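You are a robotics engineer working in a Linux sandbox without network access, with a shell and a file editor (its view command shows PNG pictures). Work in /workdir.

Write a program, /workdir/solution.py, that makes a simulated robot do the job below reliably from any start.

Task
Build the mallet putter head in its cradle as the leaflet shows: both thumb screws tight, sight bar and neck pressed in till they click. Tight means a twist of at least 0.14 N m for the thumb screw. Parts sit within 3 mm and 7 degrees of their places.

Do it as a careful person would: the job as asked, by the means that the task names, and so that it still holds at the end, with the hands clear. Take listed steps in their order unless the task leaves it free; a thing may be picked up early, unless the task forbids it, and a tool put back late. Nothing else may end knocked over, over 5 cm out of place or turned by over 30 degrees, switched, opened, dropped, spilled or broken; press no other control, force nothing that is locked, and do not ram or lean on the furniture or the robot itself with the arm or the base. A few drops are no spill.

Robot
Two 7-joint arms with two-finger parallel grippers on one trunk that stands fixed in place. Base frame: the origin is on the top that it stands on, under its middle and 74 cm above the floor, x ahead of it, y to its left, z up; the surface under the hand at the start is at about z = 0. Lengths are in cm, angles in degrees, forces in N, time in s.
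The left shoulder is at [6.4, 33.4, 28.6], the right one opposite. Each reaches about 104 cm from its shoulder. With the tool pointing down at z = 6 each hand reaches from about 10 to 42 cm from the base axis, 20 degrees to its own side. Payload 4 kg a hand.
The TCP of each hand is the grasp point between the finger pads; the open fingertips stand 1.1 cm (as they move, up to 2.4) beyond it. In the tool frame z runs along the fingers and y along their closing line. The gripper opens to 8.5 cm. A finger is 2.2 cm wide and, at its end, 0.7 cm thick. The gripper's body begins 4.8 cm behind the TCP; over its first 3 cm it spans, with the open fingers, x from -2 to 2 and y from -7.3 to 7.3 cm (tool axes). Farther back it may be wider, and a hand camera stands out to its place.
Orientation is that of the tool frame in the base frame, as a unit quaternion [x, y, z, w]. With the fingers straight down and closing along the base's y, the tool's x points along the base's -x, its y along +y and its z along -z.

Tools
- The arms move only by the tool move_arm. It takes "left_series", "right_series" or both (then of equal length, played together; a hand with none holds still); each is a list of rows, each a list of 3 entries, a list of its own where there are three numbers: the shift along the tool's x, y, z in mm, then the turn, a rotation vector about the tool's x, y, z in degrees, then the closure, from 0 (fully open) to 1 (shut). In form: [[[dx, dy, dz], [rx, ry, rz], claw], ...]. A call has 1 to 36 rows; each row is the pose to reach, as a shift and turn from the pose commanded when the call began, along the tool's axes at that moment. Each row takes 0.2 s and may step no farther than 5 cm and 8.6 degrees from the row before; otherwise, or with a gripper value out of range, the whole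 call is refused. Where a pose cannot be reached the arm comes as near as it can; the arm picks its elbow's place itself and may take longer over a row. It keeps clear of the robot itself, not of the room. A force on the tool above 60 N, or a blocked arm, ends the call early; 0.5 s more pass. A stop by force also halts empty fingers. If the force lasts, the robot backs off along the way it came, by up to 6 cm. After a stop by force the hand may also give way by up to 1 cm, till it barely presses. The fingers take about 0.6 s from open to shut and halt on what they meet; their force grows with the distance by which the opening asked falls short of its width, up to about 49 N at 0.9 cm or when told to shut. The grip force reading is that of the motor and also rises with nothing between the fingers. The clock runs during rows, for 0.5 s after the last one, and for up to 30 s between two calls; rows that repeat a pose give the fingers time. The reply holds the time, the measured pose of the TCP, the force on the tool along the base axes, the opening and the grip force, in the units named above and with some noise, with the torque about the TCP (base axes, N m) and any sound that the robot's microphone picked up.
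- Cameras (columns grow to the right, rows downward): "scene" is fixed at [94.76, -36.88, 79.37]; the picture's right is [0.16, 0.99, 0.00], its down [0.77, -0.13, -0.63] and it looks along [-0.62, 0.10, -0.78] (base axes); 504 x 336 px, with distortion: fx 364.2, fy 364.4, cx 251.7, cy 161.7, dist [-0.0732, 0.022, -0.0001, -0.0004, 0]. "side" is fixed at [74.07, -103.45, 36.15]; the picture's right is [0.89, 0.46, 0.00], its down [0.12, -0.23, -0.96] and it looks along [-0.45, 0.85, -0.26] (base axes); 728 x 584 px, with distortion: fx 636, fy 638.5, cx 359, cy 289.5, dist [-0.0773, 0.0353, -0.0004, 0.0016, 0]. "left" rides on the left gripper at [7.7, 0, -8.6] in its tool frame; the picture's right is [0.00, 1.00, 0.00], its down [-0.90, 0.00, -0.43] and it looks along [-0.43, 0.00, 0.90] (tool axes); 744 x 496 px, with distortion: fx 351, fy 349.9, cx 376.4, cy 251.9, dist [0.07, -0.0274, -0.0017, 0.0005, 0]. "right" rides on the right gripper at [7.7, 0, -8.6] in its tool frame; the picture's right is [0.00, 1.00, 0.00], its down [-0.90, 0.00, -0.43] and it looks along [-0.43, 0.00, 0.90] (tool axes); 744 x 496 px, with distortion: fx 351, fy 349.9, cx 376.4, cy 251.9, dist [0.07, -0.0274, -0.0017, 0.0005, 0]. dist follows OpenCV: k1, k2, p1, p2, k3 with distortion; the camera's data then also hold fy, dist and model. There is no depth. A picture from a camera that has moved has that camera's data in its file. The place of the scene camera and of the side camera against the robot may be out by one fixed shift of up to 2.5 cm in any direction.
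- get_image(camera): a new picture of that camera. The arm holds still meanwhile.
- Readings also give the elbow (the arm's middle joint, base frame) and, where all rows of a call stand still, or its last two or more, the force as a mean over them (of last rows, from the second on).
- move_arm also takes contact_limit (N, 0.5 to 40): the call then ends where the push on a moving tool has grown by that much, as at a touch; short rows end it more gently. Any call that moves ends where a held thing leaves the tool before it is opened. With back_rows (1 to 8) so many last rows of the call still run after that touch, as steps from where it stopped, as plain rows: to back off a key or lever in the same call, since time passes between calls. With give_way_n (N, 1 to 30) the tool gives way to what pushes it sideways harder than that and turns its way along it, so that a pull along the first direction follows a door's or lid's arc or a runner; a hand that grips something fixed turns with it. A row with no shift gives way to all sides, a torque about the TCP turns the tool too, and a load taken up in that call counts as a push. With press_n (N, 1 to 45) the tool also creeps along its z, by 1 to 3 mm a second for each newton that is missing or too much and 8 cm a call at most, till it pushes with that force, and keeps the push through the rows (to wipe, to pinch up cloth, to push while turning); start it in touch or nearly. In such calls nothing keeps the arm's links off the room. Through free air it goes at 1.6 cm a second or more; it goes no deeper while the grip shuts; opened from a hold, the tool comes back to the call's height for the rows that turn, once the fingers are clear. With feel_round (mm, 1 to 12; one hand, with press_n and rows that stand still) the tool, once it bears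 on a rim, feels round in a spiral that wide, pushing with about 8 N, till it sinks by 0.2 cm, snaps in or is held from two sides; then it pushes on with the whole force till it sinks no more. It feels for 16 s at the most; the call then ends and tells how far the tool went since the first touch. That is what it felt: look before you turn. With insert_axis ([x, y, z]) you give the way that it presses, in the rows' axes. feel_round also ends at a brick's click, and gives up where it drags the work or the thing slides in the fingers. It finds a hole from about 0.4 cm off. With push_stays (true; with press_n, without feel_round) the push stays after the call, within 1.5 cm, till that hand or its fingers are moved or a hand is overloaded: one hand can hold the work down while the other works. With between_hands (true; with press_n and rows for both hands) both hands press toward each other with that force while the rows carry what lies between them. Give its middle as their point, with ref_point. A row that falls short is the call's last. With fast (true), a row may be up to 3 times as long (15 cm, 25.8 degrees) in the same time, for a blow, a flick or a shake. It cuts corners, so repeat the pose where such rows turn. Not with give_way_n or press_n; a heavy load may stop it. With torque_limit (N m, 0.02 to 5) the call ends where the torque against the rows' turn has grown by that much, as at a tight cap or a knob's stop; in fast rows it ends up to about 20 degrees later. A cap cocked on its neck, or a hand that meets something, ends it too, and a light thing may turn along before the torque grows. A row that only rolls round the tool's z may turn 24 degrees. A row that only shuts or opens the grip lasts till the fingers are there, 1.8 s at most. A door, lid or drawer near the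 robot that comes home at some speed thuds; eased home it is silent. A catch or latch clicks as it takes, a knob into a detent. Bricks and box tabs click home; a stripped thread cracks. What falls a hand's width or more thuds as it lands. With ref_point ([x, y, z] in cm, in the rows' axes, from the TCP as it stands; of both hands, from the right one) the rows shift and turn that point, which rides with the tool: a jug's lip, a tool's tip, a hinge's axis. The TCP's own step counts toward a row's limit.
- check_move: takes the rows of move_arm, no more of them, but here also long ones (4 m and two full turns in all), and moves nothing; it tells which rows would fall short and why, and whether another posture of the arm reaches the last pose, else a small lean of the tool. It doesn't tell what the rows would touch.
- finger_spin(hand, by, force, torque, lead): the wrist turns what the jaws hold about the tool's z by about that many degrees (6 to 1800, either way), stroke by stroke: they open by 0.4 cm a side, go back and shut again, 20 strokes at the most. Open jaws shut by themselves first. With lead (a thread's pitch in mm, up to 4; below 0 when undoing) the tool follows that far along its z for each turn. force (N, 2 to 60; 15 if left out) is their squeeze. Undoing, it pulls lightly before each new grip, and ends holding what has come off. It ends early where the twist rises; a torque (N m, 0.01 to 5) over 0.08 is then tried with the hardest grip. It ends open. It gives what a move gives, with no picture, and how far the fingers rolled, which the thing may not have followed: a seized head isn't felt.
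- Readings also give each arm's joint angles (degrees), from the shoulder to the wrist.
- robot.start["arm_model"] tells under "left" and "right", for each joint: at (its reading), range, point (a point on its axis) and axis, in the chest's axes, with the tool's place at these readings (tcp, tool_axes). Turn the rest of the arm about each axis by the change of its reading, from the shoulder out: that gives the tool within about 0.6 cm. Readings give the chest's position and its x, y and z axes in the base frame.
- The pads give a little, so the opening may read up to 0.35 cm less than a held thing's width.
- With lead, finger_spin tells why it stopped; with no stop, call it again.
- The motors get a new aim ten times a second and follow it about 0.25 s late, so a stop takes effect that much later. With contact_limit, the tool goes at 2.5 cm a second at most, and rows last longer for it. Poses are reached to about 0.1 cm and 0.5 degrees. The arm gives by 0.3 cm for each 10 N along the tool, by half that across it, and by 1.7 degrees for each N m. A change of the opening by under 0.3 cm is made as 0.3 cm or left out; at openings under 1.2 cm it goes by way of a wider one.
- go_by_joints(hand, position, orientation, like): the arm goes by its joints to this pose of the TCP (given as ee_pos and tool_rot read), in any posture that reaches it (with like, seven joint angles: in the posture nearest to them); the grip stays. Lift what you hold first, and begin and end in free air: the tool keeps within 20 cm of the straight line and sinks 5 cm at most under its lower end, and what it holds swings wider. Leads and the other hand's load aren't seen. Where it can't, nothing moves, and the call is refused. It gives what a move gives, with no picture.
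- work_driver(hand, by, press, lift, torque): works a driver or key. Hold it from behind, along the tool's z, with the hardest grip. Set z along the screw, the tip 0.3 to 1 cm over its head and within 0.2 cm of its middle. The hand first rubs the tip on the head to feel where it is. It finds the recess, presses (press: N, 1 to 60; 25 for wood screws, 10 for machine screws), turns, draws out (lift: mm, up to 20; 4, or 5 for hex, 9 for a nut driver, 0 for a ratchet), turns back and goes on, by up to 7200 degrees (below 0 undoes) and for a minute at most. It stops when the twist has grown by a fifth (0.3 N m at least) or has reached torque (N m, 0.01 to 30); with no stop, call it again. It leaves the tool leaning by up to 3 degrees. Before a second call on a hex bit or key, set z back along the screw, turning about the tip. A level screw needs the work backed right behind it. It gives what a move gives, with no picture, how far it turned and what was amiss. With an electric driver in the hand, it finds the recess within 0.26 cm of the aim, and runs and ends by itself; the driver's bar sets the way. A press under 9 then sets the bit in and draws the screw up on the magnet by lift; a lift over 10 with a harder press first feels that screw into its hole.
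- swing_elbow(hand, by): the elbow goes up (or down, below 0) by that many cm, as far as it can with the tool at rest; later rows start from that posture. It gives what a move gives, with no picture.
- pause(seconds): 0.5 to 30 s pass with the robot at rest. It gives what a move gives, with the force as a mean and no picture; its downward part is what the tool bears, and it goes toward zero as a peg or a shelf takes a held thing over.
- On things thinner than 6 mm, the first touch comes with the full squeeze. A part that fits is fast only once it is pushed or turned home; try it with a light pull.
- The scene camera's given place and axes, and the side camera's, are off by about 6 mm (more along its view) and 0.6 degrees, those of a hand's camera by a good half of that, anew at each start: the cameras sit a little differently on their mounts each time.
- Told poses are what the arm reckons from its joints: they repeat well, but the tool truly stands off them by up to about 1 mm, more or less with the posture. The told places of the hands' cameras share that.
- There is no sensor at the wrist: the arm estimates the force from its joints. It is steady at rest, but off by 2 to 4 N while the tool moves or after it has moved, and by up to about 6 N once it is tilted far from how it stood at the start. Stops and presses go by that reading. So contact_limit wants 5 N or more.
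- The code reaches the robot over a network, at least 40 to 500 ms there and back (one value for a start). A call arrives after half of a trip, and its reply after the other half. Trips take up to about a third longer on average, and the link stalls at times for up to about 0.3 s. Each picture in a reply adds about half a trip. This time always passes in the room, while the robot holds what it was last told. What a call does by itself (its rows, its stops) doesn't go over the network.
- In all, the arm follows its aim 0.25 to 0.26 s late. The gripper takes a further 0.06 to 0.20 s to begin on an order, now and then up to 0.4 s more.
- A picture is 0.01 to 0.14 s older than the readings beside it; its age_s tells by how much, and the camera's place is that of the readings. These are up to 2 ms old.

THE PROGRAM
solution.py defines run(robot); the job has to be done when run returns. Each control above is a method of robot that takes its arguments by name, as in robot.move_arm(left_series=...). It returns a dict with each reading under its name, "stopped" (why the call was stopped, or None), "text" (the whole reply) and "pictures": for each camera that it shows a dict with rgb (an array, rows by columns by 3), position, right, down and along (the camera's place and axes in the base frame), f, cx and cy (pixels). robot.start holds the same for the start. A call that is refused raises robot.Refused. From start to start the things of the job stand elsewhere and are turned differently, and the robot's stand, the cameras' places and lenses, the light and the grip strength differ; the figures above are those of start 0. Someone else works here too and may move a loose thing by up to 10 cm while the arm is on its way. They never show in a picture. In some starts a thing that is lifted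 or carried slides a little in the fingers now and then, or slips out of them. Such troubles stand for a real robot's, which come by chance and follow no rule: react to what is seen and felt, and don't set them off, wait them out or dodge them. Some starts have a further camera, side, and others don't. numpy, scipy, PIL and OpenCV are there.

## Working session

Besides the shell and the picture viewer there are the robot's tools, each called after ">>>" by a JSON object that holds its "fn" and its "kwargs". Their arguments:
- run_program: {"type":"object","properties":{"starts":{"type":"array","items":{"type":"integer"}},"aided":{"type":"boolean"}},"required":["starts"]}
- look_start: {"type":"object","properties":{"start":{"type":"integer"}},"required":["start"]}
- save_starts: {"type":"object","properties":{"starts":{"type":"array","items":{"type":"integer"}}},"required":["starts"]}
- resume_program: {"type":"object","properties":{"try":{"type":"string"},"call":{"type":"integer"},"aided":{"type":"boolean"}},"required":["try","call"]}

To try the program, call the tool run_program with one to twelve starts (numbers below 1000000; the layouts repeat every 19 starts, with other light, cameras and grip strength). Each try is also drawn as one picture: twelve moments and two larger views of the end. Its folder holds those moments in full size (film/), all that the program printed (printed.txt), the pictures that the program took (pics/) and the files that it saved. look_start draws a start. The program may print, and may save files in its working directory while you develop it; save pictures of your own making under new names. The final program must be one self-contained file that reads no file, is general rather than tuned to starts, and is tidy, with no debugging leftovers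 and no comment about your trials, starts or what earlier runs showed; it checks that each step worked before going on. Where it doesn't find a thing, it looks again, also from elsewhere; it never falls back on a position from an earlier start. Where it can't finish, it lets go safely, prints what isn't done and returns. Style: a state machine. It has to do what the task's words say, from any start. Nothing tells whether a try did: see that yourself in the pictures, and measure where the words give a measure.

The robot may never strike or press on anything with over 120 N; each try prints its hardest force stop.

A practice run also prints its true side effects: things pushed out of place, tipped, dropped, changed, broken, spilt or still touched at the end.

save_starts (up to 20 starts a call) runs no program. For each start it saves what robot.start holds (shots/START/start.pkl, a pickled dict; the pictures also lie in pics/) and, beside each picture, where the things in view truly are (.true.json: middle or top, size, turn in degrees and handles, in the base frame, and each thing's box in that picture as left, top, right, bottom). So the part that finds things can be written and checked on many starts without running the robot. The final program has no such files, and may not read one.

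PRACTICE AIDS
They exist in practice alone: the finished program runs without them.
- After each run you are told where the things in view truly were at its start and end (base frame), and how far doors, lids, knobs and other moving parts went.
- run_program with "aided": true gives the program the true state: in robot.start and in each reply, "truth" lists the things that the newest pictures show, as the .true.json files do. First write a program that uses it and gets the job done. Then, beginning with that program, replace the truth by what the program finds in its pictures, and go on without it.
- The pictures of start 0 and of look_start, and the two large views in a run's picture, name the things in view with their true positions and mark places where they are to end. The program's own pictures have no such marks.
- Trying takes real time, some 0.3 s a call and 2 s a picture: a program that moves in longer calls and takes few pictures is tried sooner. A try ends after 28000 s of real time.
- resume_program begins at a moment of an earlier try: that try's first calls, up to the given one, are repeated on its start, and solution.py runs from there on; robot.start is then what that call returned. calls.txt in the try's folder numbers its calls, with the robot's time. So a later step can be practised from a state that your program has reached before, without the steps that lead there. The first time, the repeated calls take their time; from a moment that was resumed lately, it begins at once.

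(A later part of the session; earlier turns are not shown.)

View /workdir/tmp/x.png

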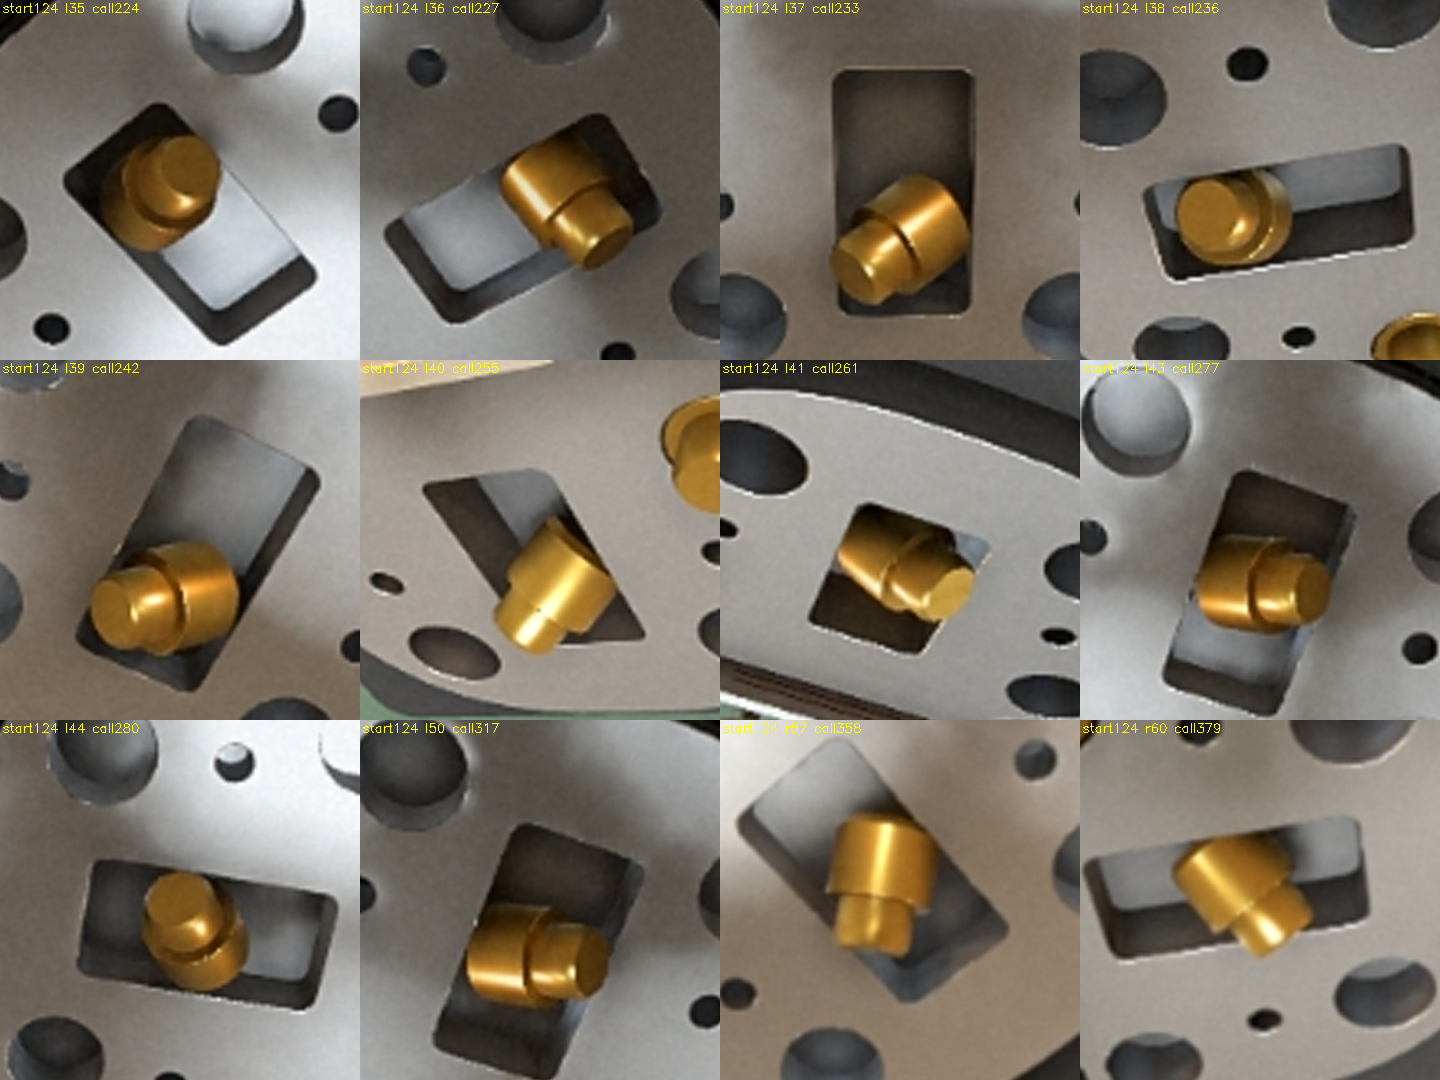

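```bash
cd /workdir; cat dev/stress.py; echo ------; cat dev/stress2.py; echo ------; cat dev/hook.py; echo -----; cat dev/dv.py; cat dev/e5.sh; ls dev
```

```text
# ---- dev only: lets go of parts in mid-carry, to exercise the recovery ----
_carry=Job.carry; _seen=set(); _rng=[]
def carry(self):
    arm,tr=self.arm,self.transfer
    if not _rng: _rng.append(np.random.default_rng(int(np.asarray(arm.robot.start['pictures']['left']['rgb']).sum())))
    if self.step.name not in _seen and self.holding():
        _seen.add(self.step.name)
        if _rng[0].random()<(0.7 if self.part.kind is NECK else 0.3):
            way=Router(self.scene,arm,self.rig.other(arm).balls()).route(arm.joints,arm.tool,tr.above_goal(),tr.balls(),[self.part],TRAVEL_HEIGHT)
            if way:
                arm.parked=False; arm.move(way[0][:1+int(_rng[0].random()*len(way[0]))],checked=True)
                _note('   STRESS DROP',self.part.kind.name,_P(arm.tool)); arm.set_opening(tr.grip.width+0.8); arm.move([arm.tool]*3); arm.set_opening(0.0)
    return _carry(self)
Job.carry=carry
------

# ---- dev only: drops the insert on to the body, twice, and ends after the insert's step ----
_lower=Job.lower; _n=[0]; _rng=[]; _steps=leaflet_steps
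def leaflet_steps(): return _steps()[:2]
def lower(self):
    arm,tr=self.arm,self.transfer
    if not _rng: _rng.append(np.random.default_rng(int(np.asarray(arm.robot.start['pictures']['left']['rgb']).sum())))
    if self.part.kind is INSERT and tr.to_seat and _n[0]<1:
        _n[0]+=1; r=_rng[0]; B=self.scene.first(BODY).pose
        d=B[:3,:3]@np.array([r.uniform(-2,2),r.uniform(0,6) if r.random()<.65 else r.uniform(-.3,.3),0])
        arm.move(line(arm.tool,shift(*d)@arm.tool@turn(z=r.uniform(-40,40)*(np.abs(d@B[:3,1])>.4),x=r.uniform(-8,8))))
        _note('   STRESS DROP',_P(arm.tool)); arm.set_opening(tr.grip.width+1.5); arm.move([arm.tool]*3); arm.set_opening(0.0)
        return self.lost
    return _lower(self)
Job.lower=lower
------


# ---- dev hook: logs every call ----
import pickle as _pk, time as _tm, traceback as _tb, os as _os
_T = []
def _P(p): return '[%.2f %.2f %.2f|y%.1f t%.1f]' % (*p[:3, 3], yaw_of(p), tilt_of(p))
def _D(a, b):
    d = inverse(a) @ b; return '(%+.2f %+.2f %+.2f|%+.1f %+.1f %+.1f)' % (*d[:3, 3], *rotation_vector(d[:3, :3]))
_LIVE = not _os.environ.get('REPLAY')
def _note(*a):
    _T.append(' '.join(str(x) for x in a))
    if _LIVE: open('trace.txt', 'a').write(_T[-1] + '\n')
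class _Log:
    def __init__(s): s.n = 0; s.size = 0
    def __len__(s): return s.n - 1
    def append(s, e):
        s.n += 1
        if _LIVE: b = _pk.dumps(e); open('log.pk.%02d' % (s.size // 22000000), 'ab').write(b); s.size += len(b)
class Spy:
    def __init__(s, robot):
        s._r = robot; s.start = robot.start; s.Refused = robot.Refused; s.log = _Log(); s.t0 = _tm.time(); s.wall = 0.
        st = dict(s.start); st['pictures'] = {k: {**p, 'rgb': cv2.imencode('.png', np.asarray(p['rgb']))[1].tobytes()} for k, p in st['pictures'].items()}
        s.log.append(('start', {}, st))
    def __getattr__(s, name):
        def f(**kw):
            t = _tm.time()
            try: r = getattr(s._r, name)(**kw)
            except s.Refused as e: _note('   REFUSED', name, str(e)[:300]); raise
            s.wall += _tm.time() - t
            e = dict(r)
            if e.get('pictures'): e['pictures'] = {k: {**p, 'rgb': p.get('png') or cv2.imencode('.png', np.asarray(p['rgb']))[1].tobytes()} for k, p in e['pictures'].items()}
            s.log.append((name, kw, e)); h = 'left' if 'left_series' in kw or 'left' in (kw.get('hand'), kw.get('camera')) else 'right'
            extra = [l for l in r.get('text', '').split('\n') if l and not l.startswith(('left', 'right', 'time', 'chest'))]
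            opts = {k: v for k, v in kw.items() if 'series' not in k and k != 'insert_axis'}
            if name == 'get_image': _note('   #%d pic' % len(s.log))
            elif name == 'check_move':
                if 'fall short' in r['text']: _note('   #%d check' % len(s.log), r['text'][:300])
            elif opts or extra or r.get('stopped'):
                _note('   #%d' % len(s.log), name, opts, 'z%.2f' % r[h + '_ee_pos'][2], 'F', r[h + '_force'], 'o', r[h + '_opening'], 'STOP' if r.get('stopped') else '', ' '.join(extra)[:420])
            return r
        return f
    def dump(s):
        print('calls', len(s.log), 'peak MB', __import__('resource').getrusage(0).ru_maxrss // 1024)
_fit = fit_edges
def fit_edges(things, views, spread, reaches, others=(), axes=np.eye(3), lens=None):
    before = things[0].pose if things else None
    r = _fit(things, views, spread, reaches, others, axes, lens)
    import sys; who = sys._getframe(1).f_code.co_name; who2 = sys._getframe(2).f_code.co_name
    if things and (who == 'anchor' or who2 == 'draw_out' or who2 in ('approach', '__init__')):
        A = pose_of(axes, things[0].centre); B = before @ inverse(things[0].pose) @ A
        _note('   fit', who, things[0].kind.name, '%.2f' % r.mean(), _D(B, A))
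    return r
_measure = Search.measure
def _meas(self, pose, spread, error):
    t = _measure(self, pose, spread, error)
    if error == 0.2: _note('   seat', t.kind.name, '%.2f/%.2f' % (t.edges, t.colour), _D(pose, t.pose))
    return t
Search.measure = _meas
_hsup = Hold.support; _HF = []
def _hs(self, *a): t = _hsup(self, *a); _HF.append(t); return t
Hold.support = _hs
_bears = View.bears_out
def _bo(self, *a): r = _bears(self, *a); _note('   bears %.2f' % r); return r
View.bears_out = _bo
_follow = Hold.follow
def _fol(self, view, k):
    b = self.pose; del _HF[:]; _follow(self, view, k)
    _note('   follow n%d firm %.1f slid %.1f' % (len(self.imprint.points), _HF[-2], _HF[-1]), _D(np.eye(4), inverse(self.pads) @ self.pose @ inverse(b) @ self.pads))
Hold.follow = _fol
_plan = Planner.plan; _COST = [0]
def _pl(self, *a): r = _plan(self, *a); _COST[0] = '%.1f n%d' % (self.cost, len(r)) if r else '-'; return r
Planner.plan = _pl
def _traced(state):
    if state.__name__ in ('survey', 'finish', 'give_up'): return state
    def f():
        try: return state()
        except Exception as e:
            if type(e).__name__ != 'End': _note('FAULT', _tb.format_exc()[-1200:])
            raise
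    f.__name__ = state.__name__; return f
def _jobrun(job):
    state = job.survey; _print = print; said = []
    def _say(*a):
        _note('>>', *a)
        if not str(a[0]).startswith('Done'): said.append(' '.join(a))
    globals()['print'] = _say
    try:
        while state:
            name = state.__name__; _note(name.upper(), 't=%.0f' % job.rig.arms[0].readings['time']); state = job.advance(_traced(state))
            if name in ('inspect', 'locate', 'search'):
                for th in job.scene.things if name == 'inspect' else [job.part] if name == 'locate' else []: _note('   ', th.kind.name, _P(th.pose), '%.2f/%.2f s%.0f' % (th.edges, th.colour, th.scale), 'LOOSE' if th.spread is LOOSE else '')
                if job.scene.missing(): _note('    missing', [k.name for k in job.scene.missing()])
            if name == 'plan' and job.transfer:
                tr = job.transfer; _note('    %s w%.1f seat=%s cost %s pick' % (tr.arm.side, tr.grip.width, tr.to_seat, _COST[0]), tr.arm.chain.to_polar(tr.pick).round(), 'place', tr.arm.chain.to_polar(tr.place).round(), _P(tr.goal))
            if name == 'align': _note('    place z %.2f' % job.transfer.place[2, 3])
            if name == 'fasten' and job.target is not None: _note('    target z %.2f' % job.target[2, 3])
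            if _STOP and _STOP(job, name): break
    finally:
        globals()['print'] = _print
        _print(len(said) - 1, 'setbacks:', ' | '.join(t.split(': ', 1)[-1][:60] for t in said[:-1][:6]), '\n', said[-1][:150] if said else '')
_STOP = None
Job.run = _jobrun
_run = run
def run(robot):
    spy = Spy(robot)
    try: _run(spy)
    except Exception: print(_tb.format_exc()[-900:])
    finally: spy.dump()
-----
"""dev helpers: exec the src files into this namespace"""
import glob, pickle, sys, os, json, time
for _f in sorted(glob.glob('/workdir/src/*.py')): exec(compile(open(_f).read(),_f,'exec'))
np.set_printoptions(linewidth=200,suppress=True,precision=3)
def loadview(f,lens,opening=8.5):
    d=pickle.load(open(f,'rb')); v=View(list(d['pictures'].values())[0],lens,opening); v.name=f.split('/')[-1][:-4]; return v
def overlay(v,items,centre=None,half=None,zoom=2,reach=3,marks=True,text=''):
    im=cv2.resize(v.rgb,None,fx=zoom,fy=zoom,interpolation=cv2.INTER_CUBIC)
    Z=lambda p:tuple(int(round(a)) for a in (np.array(p)+.5)*zoom-.5)
    for solid,pose in items:
        pts,px,n=v.model_edges(solid,pose)
        if len(pts)<2: continue
        off,s=v.find_edges(px,n,reach)
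        for p,o,t in zip(px,off,edge_trust(s)):
            cv2.circle(im,Z(p),1,((0,255,0) if abs(o)<.7 else (255,255,0) if abs(o)<1.4 else (255,0,0)) if t>.3 and marks else (255,0,255),-1)
    if centre is not None:
        c=Z(v.project(np.array(centre,float))); h=[int(a*zoom) for a in np.broadcast_to(half,2)]
        im=cv2.copyMakeBorder(im,h[1],h[1],h[0],h[0],cv2.BORDER_CONSTANT)
        c=np.clip(c,0,[v.rgb.shape[1]*zoom,v.rgb.shape[0]*zoom]).astype(int)
        im=im[c[1]:c[1]+2*h[1],c[0]:c[0]+2*h[0]].copy()
    cv2.putText(im,getattr(v,'name','')+' '+text,(2,12),0,.42,(255,255,0))
    return im
def save(f,ims,cols):
    h=max(i.shape[0] for i in ims); w=max(i.shape[1] for i in ims)
    W=np.zeros((h*((len(ims)+cols-1)//cols),w*cols,3),np.uint8)
    for k,i in enumerate(ims): W[(k//cols)*h:(k//cols)*h+i.shape[0],(k%cols)*w:(k%cols)*w+i.shape[1]]=i
    cv2.imwrite(f,W[...,::-1])
def P(pose): return '[%.3f %.3f %.3f | yaw %.2f tilt %.2f]'%(*pose[:3,3],yaw_of(pose),tilt_of(pose))
def L(lens): return np.r_[lens.error[:3,3],rotation_vector(lens.error[:3,:3])]
def fit_shape(make,par,free,groups,rounds=(4,3,2,2),sig=0.15):
    """groups: list of dict(pose,views,spread,lens(bool)). joint fit of shape params, poses, lenses"""
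    par=dict(par); par0=dict(par)
    for reach in rounds:
        solid=make(**par); S0,cr=solid.edges(); dS=[]
        for k in free:
            for e in (2e-4,-2e-4):
                S1,_=make(**{**par,k:par[k]+e}).edges()
                if S1.shape==S0.shape and np.abs(S1-S0)[:,0].max()<.01: break
            else: print('param',k,'changes sampling'); S1=S0
            dS.append((S1[:,0]-S0[:,0])/e)
        dS=np.array(dS); from scipy.spatial import cKDTree; tree=cKDTree(S0[:,0])
        n=len(free); N=n+12*len(groups); H=np.zeros((N,N)); b=np.zeros(N); allg=[]
        for gi,g in enumerate(groups):
            pose=g['pose']; centre=apply(pose,solid.centre)
            for v in g['views']:
                pts,px,nr=v.model_edges(solid,pose,g.get('others',()))
                if len(pts)<4: continue
                off,st=v.find_edges(px,nr,reach); idx=tree.query(pts)[1]
                world=apply(pose,pts); cam=v.pose; local=apply(inverse(cam),world)
                sl=nr*v.focal/local[:,2:]; sl=np.c_[sl,-(sl*local[:,:2]).sum(1)/local[:,2]]; push=sl@cam[:3,:3].T
                J=np.zeros((len(pts),N))
                if n: J[:,:n]=np.einsum('kij,ij->ik',dS[:,idx]@pose[:3,:3].T,push)
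                J[:,n+12*gi:n+12*gi+12]=np.c_[push,np.radians(cross(world-centre,push)),-sl,-np.radians(cross(local,sl))]
                w=edge_trust(st)/(1+(off/(.35*reach))**2)**2
                H+=J.T@(J*w[:,None]); b+=J.T@(w*off); allg.append(off[edge_trust(st)>.5])
        st=np.r_[[1/sig**2]*n,np.concatenate([1/np.r_[g['spread'],([.4]*3+[.5]*3 if g.get('lens') else [1e-6]*6)]**2 for g in groups])]
        b[:n]-=st[:n]*np.array([par[k]-par0[k] for k in free])
        for gi,g in enumerate(groups):
            i=n+12*gi
            if g.get('lens'): b[i+6:i+12]-=st[i+6:i+12]*L(g['views'][0].lens)
            if 'z' in g: b[i+2]-=st[i+2]*(g['pose'][2,3]-g['z'])
        step=np.linalg.solve(H+np.diag(st),b)
        for k,s in zip(free,step): par[k]+=s
        for gi,g in enumerate(groups):
            s=step[n+12*gi:n+12*gi+12]; c=apply(g['pose'],solid.centre)
            g['pose']=shift(*c+s[:3])@turn(*s[3:6])@shift(*-c)@g['pose']
            l=g['views'][0].lens; l.error=l.error@shift(*s[6:9])@turn(*s[9:])
    sd=np.sqrt(np.diag(np.linalg.inv(H+np.diag(st))))
    print('median |gap| %.2f'%np.median(np.abs(np.concatenate(allg))),{k:'%.3f(%.3f)'%(par[k],s) for k,s in zip(free,sd)})
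    return par,make(**par)
from rp import rawlog
def loadlog(run):
    log=rawlog(run)
    for n,k,r in log:
        for p in (r.get('pictures') or {}).values(): p['rgb']=cv2.imdecode(np.frombuffer(p['rgb'],np.uint8),-1)
    return log
class Fake:
    """kinematics-only robot"""
    class Refused(Exception): pass
    def __init__(s,start):
        s.start=start; s.ch={h:Chain(start,h) for h in('left','right')}; s.r={k:v for k,v in start.items() if k not in('pictures',)}; s.n=0
    def put(s,h,q):
        T=s.ch[h].forward(q)[0]; s.r[h+'_joint angles']=list(q); s.r[h+'_ee_pos']=list(T[:3,3]); s.r[h+'_tool_rot']=list(Rotation.from_matrix(T[:3,:3]).as_quat())
    def move_arm(s,left_series=None,right_series=None,**kw):
        s.n+=1; s.r['stopped']=None; s.r['text']=''
        for h,rows in(('left',left_series),('right',right_series)):
            if not rows: continue
            assert len(rows)<=36
            T=pose_of(Rotation.from_quat(s.r[h+'_tool_rot']).as_matrix(),s.r[h+'_ee_pos']); ps=[T@shift(*np.array(r[0])/10)@turn(*r[1]) for r in rows]
            for a,b in zip([T]+ps,ps):
                d,an=difference(a,b); assert d<=5 and an<=8.6,(d,an)
            rng=s.ch[h].range; s.ch[h].range=rng+[-2.4,2.4]
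            tr=s.ch[h].follow(np.array(s.r[h+'_joint angles']),ps); s.ch[h].range=rng
            if tr is None: s.r['stopped']='blocked'; print('FAKE: blocked'); continue
            s.put(h,tr[-1]); s.r[h+'_ee_pos']=list(ps[-1][:3,3]); s.r[h+'_tool_rot']=list(Rotation.from_matrix(ps[-1][:3,:3]).as_quat())
            s.r[h+'_opening']=8.5*(1-rows[-1][2]); s.r['time']+=.2*len(rows)+.8
        return dict(s.r)
    def check_move(s,**kw): return {'text':'every row is in reach'}
    def swing_elbow(s,hand,by):
        ch=s.ch[hand]; q=np.array(s.r[hand+'_joint angles']); T=ch.forward(q)[0]
        for k in range(300):
            t,p,a=ch.forward(q); J=np.c_[cross(a,t[:3,3]-p),30*a].T; n=np.linalg.svd(J)[2][-1]
            dz=cross(a[:3],p[3]-p[:3])[:,2]@n[:3]
            if abs(dz)<.15: break
            tr=ch.follow(q+np.sign(dz*by)*n*1.5,[T])
            if tr is None or (np.abs(tr[0][[0,2,4,6]])>169).any(): break
            q=tr[0]; s.r['time']+=.04
        s.r[hand+'_joint angles']=list(q); s.r[hand+'_elbow']=list(ch.forward(q)[1][3]); return dict(s.r)
    def get_image(s,camera):
        T=pose_of(Rotation.from_quat(s.r[camera+'_tool_rot']).as_matrix(),s.r[camera+'_ee_pos'])@MOUNT; s.r['time']+=.3
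        return {'pictures':{camera:{**s.start['pictures'][camera],'position':T[:3,3],'right':T[:3,0],'down':T[:3,1],'along':T[:3,2]}}}
def start_of(s): return pickle.load(open(f'/workdir/shots/{s}/start.pkl','rb'))
def replay_views(run,lenses=None):
    """all hand views of a logged run, with readings and blinds as the program would have them"""
    log=loadlog(run); st=log[0][2]
    class Rb: start=st
    R=dict(st); arms={s:Arm(Rb,s,R,[]) for s in('left','right')}; vs=[]
    for i,(n,k,r) in enumerate(log):
        R.update(r)
        for c,p in (r.get('pictures') or {}).items():
            if c in arms:
                v=arms[c].view(p,arms['left' if c=='right' else 'right']); v.name=f'{run[4:]} {c[0]}{len(vs)} call{i}'; v.side=c; v.call=i; v.truth=r.get('truth'); vs.append(v)
    return vs
def show(v,things,zoom=1,centre=None,half=None,text=''):
    im=overlay(v,[(t.kind.solid,t.pose) for t in things],centre,half,zoom,text=text); return im
KINDS={k.name:k for k in list(STOCK)+[LEAFLET]}
def snaps(run):
    """call -> (view, scene before, scene after, info) rebuilt with the present sources"""
    log=rawlog(run); S=pickle.load(open(f'/workdir/tmp/snap_{run}.pk','rb'))
    def get(i):
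        s=S[i]; p=dict(log[i][2]['pictures'][s['side']]); p['rgb']=cv2.imdecode(np.frombuffer(p['rgb'],np.uint8),-1)
        lens=Lens(); lens.mount,lens.error=s['mount'],s['error']; v=View(p,lens,s['reading'],s['opening'],s['blinds']); v.name=f'{run[4:]} #{i}'; v.truth=log[i][2].get('truth')
        def scene(ts):
            sc=Scene(); sc.table=np.unpackbits(s['table'])[:sc.table.size].reshape(sc.table.shape)>0
            for d in ts:
                t=Thing(KINDS[d['kind']],d['pose'].copy()); t.seated,t.held,t.matches,t.colour,t.scale=d['seated'],d['held'],d.get('matches',np.full(30,d.get('edges',0.))),d['colour'],d['scale']; t.spread=LOOSE if d['loose'] else FIRM; sc.things.append(t)
            return sc
        return v,scene(s['before']),scene(s['after'])
    return S,get

def huemap(v):
    pal={'green':(0,110,0),'grey':(150,150,150),'tan':(200,140,80),'yellow':(255,230,0),'red':(255,0,0),'blue':(0,60,255)}
    im=np.array([pal[n] for n,_,_ in HUES],np.uint8)[v.colours[0]]; im[~v.clear]//=3; return im
def logs_at(v,px,r=3):
    logs=np.log(cv2.GaussianBlur(v.image,(0,0),.7)+6); red,blue,light=logs[...,0]-logs[...,1],logs[...,2]-logs[...,1],logs[...,1]
    green=v.clear&(red<-.05)&(blue<0)&(red+blue<-.25); ref=[np.median(p[green]) for p in(red,blue,light)] if green.sum()>500 else [-.14,-.2,np.median(light)]
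    x,y=map(int,px); return np.round([np.median(p[y-r:y+r+1,x-r:x+r+1])-m for p,m in zip((red,blue,light),ref)],2),np.round(ref,2),int(green.sum())
#!/bin/bash
export OMP_NUM_THREADS=1 OPENBLAS_NUM_THREADS=1; cd /workdir
a=(); b=(); i=0; for r in "$@"; do if ((i%2)); then b+=($r); else a+=($r); fi; i=$((i+1)); done
python3 dev/e5.py "${a[@]}" > tmp/o1.txt 2>&1 & python3 dev/e5.py "${b[@]}" > tmp/o2.txt 2>&1; wait; cat tmp/o1.txt tmp/o2.txt | cut -c1-700
c1.py
c2.py
c3.py
col.py
d1.py
d1.sh
d2.py
d3.py
dv.py
e1.py
e2.py
e3.py
e4.py
e5.py
e5.sh
f0.py
f1.py
f2.py
f3.py
g1.py
h.sh
h1.py
h2.py
h3.py
hook.py
kin0.py
m2.py
m3.py
m4.py
m5.py
m6.py
m7.py
m8.py
m_all.py
m_body.py
mem.py
mkresume.py
mont.py
n0.py
n1.py
n2.py
ov.py
p1.py
p2.py
p3.py
p4.py
p5.py
pk2png.py
q1.py
q2.py
r1.py
r2.py
r3.py
r4.py
rect.py
rp.py
s1.py
slide.py
snap.py
stress.py
stress2.py
sv.py
t1.py
t2.py
tab.py
tr.sh
v1.py
x2.py
x3.py
x4.py
x5.py
x6.py
xlib.py
```

```bash
cd /workdir && cat src/60_plan.py src/15_hand.py
```

```text
# ------------------------------------------------------------------------------------------------
# Planning grips and transfers
# ------------------------------------------------------------------------------------------------

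FINGER_MARGIN = 0.12
DROP = 0.3
LEAST_SLACK, MOST_SLACK = 0.8, 2.0
STEEPEST = 67.0
TRAVEL_HEIGHT = 5.0
STOP_COST = 3.0
DRAG_LENGTH = 4.0


class Grip:
    """The pose of the tool in the frame of a part that it holds."""

    def __init__(self, pose, width, cost):
        self.pose, self.width, self.cost = pose, width, cost


@functools.lru_cache(maxsize=None)
def grips_of(kind):
    """For each pinch and slant, the grips that hold best and keep the fingers off the floor as the
    part is taken in any one way of lying and is set down in any other, or into its seat."""
    rests = [rest[2] for rest in kind.rests]
    floors = rests + [np.array([0, 0, 1, -kind.sink])]
    floors += [rest + (0, 0, 0, DROP - 0.01) for rest in rests[:kind.stands] if len(rests) > 1]
    sides, depths = np.array(list(itertools.product(np.linspace(-0.9, 0.9, 19),
                                                    np.linspace(-0.2, 1.3, 31)))).T

    def inside(points):
        """How far points lie within the outline of the pads, for each place of these."""
        return np.minimum(1.1 - np.abs(points[:, 0] - sides[:, None]), depths[:, None] - points[:, 2])

    grips = []
    for pinch, slant in itertools.product(kind.pinches, range(-180, 180, 15)):
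        aim = pinch.frame @ DOWN @ turn(y=slant)
        facing = [k for k, floor in enumerate(floors) if abs(floor[:3] @ aim[:3, 1]) < 0.1
                  and angle_between(floor[:3], -aim[:3, 2]) < STEEPEST]
        if not facing:
            continue
        patch = np.array(list(itertools.product(np.linspace(-1, 1, 9), [0], np.linspace(-1, 1, 15))))
        cover = inside(apply(inverse(aim) @ pinch.frame, patch * (pinch.patch[0], 0, pinch.patch[1])))
        costs = pinch.cost + 3 * (1 - np.clip(cover / 0.4, 0, 1).mean(1)) + 0.15 * np.abs(sides) + 0.1 * depths
        edges = apply(inverse(aim), kind.solid.edges()[0][:, 0])
        beside = edges[np.abs(np.abs(edges[:, 1]) - pinch.width / 2 - 0.4) < 0.32]
        usable = (cover.max(1) > 0.2) & (inside(beside).max(1, initial=-1) < -0.04)
        tools = np.array([aim @ shift(side, 0, depth - tip_reach(pinch.width))
                          for side, depth in zip(sides, depths)])
        shut, ajar = (carried(tools, hand_balls(pinch.width + slack)) for slack in (0.12, LEAST_SLACK))
        for balls, margin in ((shut, 0.02), (ajar, 0.1)):
            gaps = kind.solid.distance(balls[usable, :, :3]) - balls[usable, :, 3]
            usable[usable] = gaps.min(1) > margin
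        above = {k: usable & ((shut[..., :3] @ floors[k][:3] + floors[k][3] - shut[..., 3]).min(1) > FINGER_MARGIN)
                 for k in facing}
        best = {np.argmin(np.where(above[a] & above[b], costs, np.inf))
                for a, b in itertools.product(facing, facing) if a <= len(rests) and (above[a] & above[b]).any()}
        grips += [Grip(tools[k] @ turn(z=flip), pinch.width, costs[k]) for k in best for flip in (0, 180)]
    return grips


def drop_for(tools, width):
    """How far hands at these poses have to rise for their fingers to keep off the mat."""
    balls = carried(tools, hand_balls(width))
    return np.maximum(FINGER_MARGIN - (balls[..., 2] - balls[..., 3]).min(1), 0)


def unlikeness(these, those):
    """For each pair of poses, from 0 where they are turned alike to 4 where half a turn apart."""
    return 3 - np.einsum("aij,bij->ab", these[:, :3, :3], those[:, :3, :3])


def hover_of(tool):
    return raised(tool @ shift(z=-3), 3)


def lift_of(scene, tool, width):
    """Where a hand goes first with what it has taken: up, and away from an arm's base close by."""
    balls = hand_balls(width)
    fingers = apply(tool, balls[balls[:, 3] == 0, :3])
    base = min(scene.bases, key=lambda base: np.linalg.norm(base - tool[:3, 3]))
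    missing = BASE_CLEARANCE + 0.3 - np.linalg.norm((fingers - base)[:, :2], axis=1).min()
    return shift(*max(missing, 0) * unit((tool[:3, 3] - base)[:2]), 3) @ tool


class Stand:
    """A pose at which a part is taken or left.  rim: the height of the surface that it sinks into
    there, or is set on.  tools (spin, grip): the poses of a hand that holds it there.
    costs (arm, spin, grip): how much each of these is to be avoided.  landing: the stand for a hand
    that brings the part, where that differs; it may let go of the part just over the mat."""

    def __init__(self, pose, rim, tools, costs):
        self.pose, self.rim, self.tools, self.costs = pose, rim, tools, costs
        self.landing = None

    def rule_out(self, arm, tool, angle=10):
        turned = 3 - np.einsum("sgij,ij->sg", self.tools[..., :3, :3], tool[:3, :3])
        near = np.linalg.norm(self.tools[..., :3, 3] - tool[:3, 3], axis=-1) < 1.5
        self.costs[arm][near & (turned < np.radians(angle) ** 2)] = np.inf


class Transfer:
    """One carrying of a thing by an arm, from one pose of the tool to another.  The goal is the
    thing's pose at its end."""

    def __init__(self, arm, thing, grip, pick, place, goal, rim):
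        self.arm, self.thing, self.grip = arm, thing, grip
        self.pick, self.place, self.goal, self.rim = pick, place, goal, rim
        self.to_seat = self.back = False

    def turn_back(self):
        self.place, self.goal = self.pick, self.pick @ inverse(self.grip.pose)
        self.rim -= self.depth()
        self.to_seat, self.back = False, True

    def balls(self):
        """What the hand and its load take up."""
        load = carried(inverse(self.grip.pose), self.thing.kind.balls)[0]
        return np.vstack([hand_balls(self.grip.width), load])

    def depth(self):
        """How far the thing sinks in at its goal."""
        return self.rim - apply(self.goal, self.thing.solid.corners)[:, 2].min()

    def above_goal(self):
        return raised(self.place, self.depth() + (3.0 if self.thing.kind in CARRIERS else 2.0))


class Planner:
    """Plans the moving of one thing, with the arm that is not at work taken as parked."""

    def __init__(self, scene, arms, thing, banned=(), ignore=()):
        """banned: arms and poses with which a hold has failed."""
        self.scene, self.arms, self.thing, self.banned = scene, arms, thing, banned
        self.ignore, self.grips = [thing, *ignore], grips_of(thing.kind)
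        self.routers = [Router(scene, arm, other.parked_balls) for arm, other in zip(arms, arms[::-1])]
        self.bases = np.vstack([arm.parked_balls[:6] for arm in arms])
        self.reached, self.carries = {}, {}

    def stand(self, pose, rim=0.0, care=1.0, drop=0.0):
        """care: how much a leaning hand is to be avoided there.  drop: how far the part may fall."""
        kind = self.thing.kind
        if kind.round and 20 < tilt_of(pose) < 160:
            pose = pose @ turn(z=np.degrees(np.arctan2(pose[2, 1], pose[2, 0])))
        tools = (pose @ kind.spins)[:, None] @ np.array([grip.pose for grip in self.grips])
        leans, slopes = lean_of(tools), np.abs(tools[..., 2, 1])
        costs = np.where((leans < STEEPEST) & (slopes < (0.2 if kind.round else 0.6)),
                         care * ((leans / 45) ** 2 + leans / 60), np.inf)
        strains = np.array([arm.chain.strain(tools.reshape(-1, 4, 4)).reshape(costs.shape)
                            for arm in self.arms])
        costs[np.isinf(strains.min(0))] = np.inf
        for width in {grip.width for grip in self.grips}:
            chosen = np.isfinite(costs) & [grip.width == width for grip in self.grips]
            if drop and chosen.any():
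                falls = np.minimum(drop_for(tools[chosen], width), drop)
                tools[chosen, 2, 3] += falls
                costs[chosen] += falls
            for slack, lift in ((0.0, 0.0), (LEAST_SLACK, 0.0), (1.5, 0.5)):
                chosen &= np.isfinite(costs)
                if chosen.any():
                    balls = carried(shift(z=lift) @ tools[chosen], hand_balls(width + slack))
                    gaps = self.scene.gap(balls, self.ignore)
                    if lift:
                        crowding = np.clip(3.5 - ball_gap(balls, self.bases), 0, None)
                        costs[chosen] += 2 * np.clip(0.6 - gaps, 0, 1) + crowding
                    else:
                        costs[chosen] += np.where(gaps > 0.03, 0, np.inf)
        stand = Stand(pose, rim, tools, costs + strains)
        for arm, tool in self.banned:
            stand.rule_out(self.arms.index(arm), tool, 20)
        return stand

    def free_spots(self):
        """Places on the bare mat with room for the thing and the hand, and their costs."""
        scene, thing = self.scene, self.thing
        room = scene.room(thing) - np.hypot(*thing.kind.size[:2]) / 2
        reach, home, way = ([np.linalg.norm(TABLE - point[:2], axis=-1) for point in points] for points in (
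            [arm.chain.base for arm in self.arms], [scene.first(CRADLE).centre], [thing.centre]))
        costs = (0.4 * np.clip(5 - room, 0, None) + 0.01 * (home[0] + way[0])
                 + 0.02 * np.abs(np.array(reach) - 40).min(0))
        costs[(room < 1.5) | (np.min(reach, axis=0) < 20) | (scene.depth(lifted(TABLE, 0.0)) > 14)] = np.inf
        spots = []
        while len(spots) < 10 and np.isfinite(costs.min()):
            best = np.unravel_index(np.argmin(costs), costs.shape)
            spots.append((costs[best], TABLE[best]))
            costs[np.linalg.norm(TABLE - TABLE[best], axis=-1) < 9] = np.inf
        return spots

    def stops(self):
        """Stands at which the thing can be left for a new grip."""
        kind, stands = self.thing.kind, []
        present = max(range(len(kind.rests)), key=lambda k: kind.rests[k][2, :3] @ self.thing.pose[2, :3])
        for cost, spot in self.free_spots():
            for rest in (kind.rests[k] for k in sorted({*range(kind.stands), present})):
                for yaw in kind.yaws(rest, 45):
                    stands.append(self.stand(flat(*spot, 0, yaw) @ rest))
                    stands[-1].landing = self.stand(stands[-1].pose, drop=DROP)
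                    stands[-1].landing.costs += STOP_COST + cost
        block = self.scene.first(BLOCK)
        for berth in NECK_BERTHS if block and kind is NECK else ():
            stands.append(self.stand(block.pose @ berth, block.pose[2, 3] + 1.4))
            stands[-1].landing = self.stand(stands[-1].pose, stands[-1].rim)
            stands[-1].landing.costs += STOP_COST
        return [stand for stand in stands if np.isfinite(stand.costs).any()]

    def can_enter(self, tool, grip, slack):
        """Whether jaws that are so much wider than the thing get round it, and off it again."""
        balls = carried(line(hover_of(tool), tool, 1.0), hand_balls(grip.width + slack))
        own = self.thing.solid.distance(apply(grip.pose @ inverse(tool), balls[..., :3])) - balls[..., 3]
        return min(self.scene.gap(balls, self.ignore).min(), own.min()) > 0.03 * slack / LEAST_SLACK

    def reach(self, a, tool, grip):
        """The joint angles with which the empty hand gets to a hold and lifts from it, or None."""
        key = a, grip, tool.round(3).tobytes()
        if key not in self.reached:
            arm, router, ajar = self.arms[a], self.routers[a], hand_balls(grip.width + LEAST_SLACK)
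            way = (any(self.can_enter(tool, grip, slack) for slack in (LEAST_SLACK, MOST_SLACK))
                   and router.route(arm.joints, arm.tool, hover_of(tool), ajar, self.ignore, TRAVEL_HEIGHT))
            ending = line(hover_of(tool), tool, 2.0) + [lift_of(self.scene, tool, grip.width)]
            self.reached[key] = router.straight(way[1], ending, self.ignore) if way else None
        return self.reached[key]

    def can_carry(self, a, transfer):
        key = a, transfer.pick.round(3).tobytes(), transfer.place.round(3).tobytes()
        if key not in self.carries:
            router, joints = self.routers[a], self.reach(a, transfer.pick, transfer.grip)
            way = router.route(joints, lift_of(self.scene, transfer.pick, transfer.grip.width),
                               transfer.above_goal(), transfer.balls(), self.ignore, TRAVEL_HEIGHT)
            ending = [transfer.place] + line(transfer.place, hover_of(transfer.place), 2.0)
            self.carries[key] = bool(way) and router.straight(way[1], ending, self.ignore) is not None
        return self.carries[key]

    def link(self, source, target, a, g):
        """The transfer between two stands by that arm and grip.  If it does not work out, the
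        costs of the stands are raised, and it gives None."""
        picks, places = source.tools[:, g], target.tools[:, g]
        costs = source.costs[a, :, g, None] + target.costs[a, :, g] + 0.1 * unlikeness(picks, places)
        i, j = np.unravel_index(np.argmin(costs), costs.shape)
        for stand, tool in ((source, picks[i]), (target, places[j])):
            if self.reach(a, tool, self.grips[g]) is None:
                stand.rule_out(a, tool)
                return None
        transfer = Transfer(self.arms[a], self.thing, self.grips[g], picks[i], places[j],
                            target.pose @ self.thing.kind.spins[j], target.rim)
        if self.can_carry(a, transfer):
            return transfer
        source.costs[a, i, g] += 0.3
        target.costs[a, j, g] += 2.0
        return None

    def search(self, stands, endings, limit):
        """The transfers of the cheapest chain from the first stand on that stands the test.
        endings: what it costs to end at each stand."""
        efforts = np.add.outer([0.4 * arm.parked for arm in self.arms], [grip.cost + 0.01 for grip in self.grips])
        landings = [stand.landing or stand for stand in stands]
        for _ in range(200):
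            picks = np.array([stand.costs.min(1) + efforts for stand in stands], np.float32)
            places = np.array([stand.costs.min(1) for stand in landings], np.float32)
            links = np.array([(pick + places).min((1, 2)) for pick in picks])
            costs, before = dijkstra(links, indices=0, return_predecessors=True)
            chain = [np.argmin(costs + endings)]
            if not (costs + endings)[chain[0]] < limit:
                break
            self.cost = (costs + endings)[chain[0]]
            while chain[0]:
                chain.insert(0, before[chain[0]])
            transfers = [self.link(stands[s], landings[t],
                                   *np.unravel_index(np.argmin(picks[s] + places[t]), efforts.shape))
                         for s, t in zip(chain, chain[1:])]
            if all(transfers):
                return transfers
        return []

    def plan(self, seat=None, rim=0.0):
        """The transfers that bring the thing to its seat, or with no seat out of the way."""
        stands = [self.stand(self.thing.pose)]
        if np.isinf(stands[0].costs).all():
            return []
        if seat is None:
            stands += [stand for stand in self.stops() if difference(stand.pose, self.thing.pose)[0] > 5]
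            usual = self.thing.kind.rests[0][2, :3]
            endings = [np.inf] + [angle_between(stand.pose[2, :3], usual) / 30 for stand in stands[1:]]
            return self.search(stands, endings, np.inf)
        stands.append(self.stand(seat, rim, 2.0))
        transfers = self.search(stands, [np.inf, 0], STOP_COST + 2.5)
        if not transfers:
            stands += self.stops()
            transfers = self.search(stands, [np.inf, 0] + [np.inf] * (len(stands) - 2), 40)
        if transfers:
            transfers[-1].to_seat = True
        return transfers


def way_out(scene, thing):
    """The shift along the table that gives a hemmed-in thing the most room."""
    points = apply(thing.pose, thing.kind.balls[:, :3])
    bumpers = lifted(lifted(points[:, :2], points[:, 2].min() + 3.1), 3.0)

    def room(pull):
        balls = carried([shift(*share * pull) for share in (0.25, 0.5, 1)], bumpers).reshape(-1, 1, 4)
        return (np.minimum(scene.gap(balls, [thing]), 0).mean()
                - 0.003 * np.linalg.norm(thing.centre + pull - scene.first(CRADLE).centre))

    return shift(*max((turn(z=way)[:3, 0] * DRAG_LENGTH for way in range(0, 360, 20)), key=room))


def touches(scene, thing, pull):
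    """Tool poses at which the tips of the shut jaws rest on the thing's top, with room for the pull."""
    offsets = thing.solid.radius * np.array(list(itertools.product(np.linspace(-1, 1, 25), repeat=2)))
    heights = thing.height(thing.centre[:2] + offsets)
    best = np.argmax(heights - 0.1 * np.linalg.norm(offsets, axis=1))
    top, shut, tools = np.r_[thing.centre[:2] + offsets[best], heights[best]], hand_balls(0.0), []
    for yaw, lean in itertools.product(range(0, 360, 20), range(-40, 41, 20)):
        tool = shift(*top) @ turn(z=yaw) @ turn(y=lean) @ DOWN @ shift(0.9 * np.sign(lean), 0, -tip_reach(0))
        if scene.gap(carried([tool, pull @ tool, hover_of(pull @ tool)], shut), [thing]).min() > 0.1:
            tools.append(tool)
    return np.reshape(tools, (-1, 4, 4))


def viewpoints(scene, arm, point, distance, like, eyes):
    """Costs and tool poses from which the arm's camera sees the point well, the handiest first.
    like: a pose to keep near.  eyes: places from which it has been looked at already."""
    aim = DOWN @ shift(*-apply(MOUNT, distance * unit((0, -0.06, 1))))
    leans = [(0, 0)] + list(itertools.product((18, 33), range(0, 360, 45)))
    tools = np.array([shift(*point) @ turn(z=way) @ turn(y=lean) @ turn(z=yaw - way) @ aim
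                      for lean, way in leans for yaw in range(0, 360, 20)])
    costs = arm.chain.strain(tools) + lean_of(tools) / 12 + 0.15 * unlikeness(like[None], tools)[0]
    for eye in eyes:
        costs += 3 * np.exp(-(((tools @ MOUNT)[:, :3, 3] - eye) ** 2).sum(1) / (0.5 * distance) ** 2)
    costs[scene.gap(carried(tools, hand_balls(FULL_OPENING))) < 1.5] = np.inf
    return [(costs[k], tools[k]) for k in np.argsort(costs)[:25] if np.isfinite(costs[k])]


# ------------------------------------------------------------------------------------------------
# The hand, in the tool frame
# ------------------------------------------------------------------------------------------------

FULL_OPENING = 8.5
WRIST = 31.0
DOWN = turn(y=180)
MOUNT = pose_of(np.array([[0, -0.9021, -0.4315], [1, 0, 0], [0, -0.4315, 0.9021]]), (7.66, 0, -8.63))
HAND_BALLS = np.array([(0, 0, -8.8, 4.1), (0, 0, -12, 4.2), (0, 0, -16, 4.3), (0, 0, -20, 4.5),
                       (0, 0, -24, 4.5), (0, 0, -28, 4.8), (0, 0, -WRIST, 5.2),
                       (0, 2.6, -6.8, 2.2), (0, -2.6, -6.8, 2.2), (0, 0, -6.8, 2.2),
                       (-4.3, 0, -9.7, 2.3), (-4.3, 0, -11.4, 2.3), (8.2, 0, -10.2, 2.6),
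                       (5.6, 3, -15.7, 2.6), (5.6, -3, -15.7, 2.6), (5.6, 0, -15.7, 2.6)])


def tip_reach(opening):
    """How far the fingertips stand beyond the TCP."""
    return np.sqrt(5.75 ** 2 - (opening / 2 - 0.55) ** 2) - 3.3


def lean_of(tools):
    """How far tools lean from straight down."""
    return np.degrees(np.arccos(np.clip(-tools[..., 2, 2], -1, 1)))


def finger_prisms(opening):
    """Pad, its backing, knuckle, inner and outer link of both fingers."""
    y, z = opening / 2, tip_reach(opening)
    outlines = (([(y, z - 3.75), (y + 0.7, z - 3.75), (y + 0.7, z), (y, z)], 1.1),
                ([(y + 0.7, z - 3.8), (y + 1.4, z - 3.8), (y + 1.35, z - 0.65), (y + 0.7, z - 0.6)], 0.8),
                ([(y + 0.1, z - 5.4), (y + 3.2, z - 5.6), (y + 3.1, z - 4.4), (y + 1.4, z - 3.7),
                  (y + 0.1, z - 3.7)], 1.4),
                ([(0.6, -7.6), (1.6, -8.4), (y + 1.3, z - 4.9), (y + 0.1, z - 4.1)], 1.95),
                ([(0.4 * y + 3.4, z - 10.6), (0.4 * y + 5.4, z - 10.6), (y + 3.2, z - 5.0),
                  (y + 1.9, z - 5.0)], 1.4))
    return [Prism(outline, -half, half, turn(z=side) @ turn(y=90) @ turn(z=90))
            for side in (0, 180) for outline, half in outlines]


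def open_pads():
    """The pads of the open hand as its camera sees them: rubber on a plate, with round corners."""
    y, z = FULL_OPENING / 2, tip_reach(FULL_OPENING)
    outline = np.vstack([[(1.1, 3.73 - z), (-1.1, 3.73 - z)], rectangle(-1.1, 1.1, -z, 3, 0.51)[8:]])
    return Solid([Prism(outline, y + inner, y + outer, turn(z=side) @ turn(x=-90))
                  for side in (0, 180) for inner, outer in ((0, 0.105), (0.125, 0.655))])


PADS = open_pads()


@functools.lru_cache(maxsize=None)
def hand_balls(opening):
    """Balls (x, y, z, radius) that cover the hand; mere points near the fingertips."""
    y, z = opening / 2, tip_reach(opening)
    balls = [(x, y + out, z - back, 0) for x in np.linspace(-1.1, 1.1, 5)
             for out, back in ((0, 0), (0.7, 0), (0, 0.7), (0, 1.5), (0, 2.6), (0, 3.7))]
    balls += [(x, y + 0.7, z - back, 0) for x in (-1.1, 1.1) for back in (0.7, 1.5, 2.6)]
    balls += [(x, y + 1.35, z - back, 0) for x in (-0.75, 0, 0.75) for back in (0.65, 1.5, 2.6)]
    balls += [(x, y + out, z - 4.8, 1.0) for x in (-0.8, 0.8) for out in (1.0, 2.3)]
    balls += [(0, y + 2.2, z - 6.3, 1.5), (0, 0.6 * y + 3.5, z - 8.6, 1.7)]
    balls = np.array(balls)
    return np.vstack([HAND_BALLS, balls, balls * (1, -1, 1, 1)])


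def carried(poses, balls):
    """The balls as they lie at each of the poses."""
    poses = np.asarray(poses).reshape(-1, 4, 4)
    centres = balls[:, :3] @ poses[:, :3, :3].transpose(0, 2, 1) + poses[:, None, :3, 3]
    return np.concatenate([centres, np.broadcast_to(balls[:, 3:], centres.shape[:2] + (1,))], -1)
```

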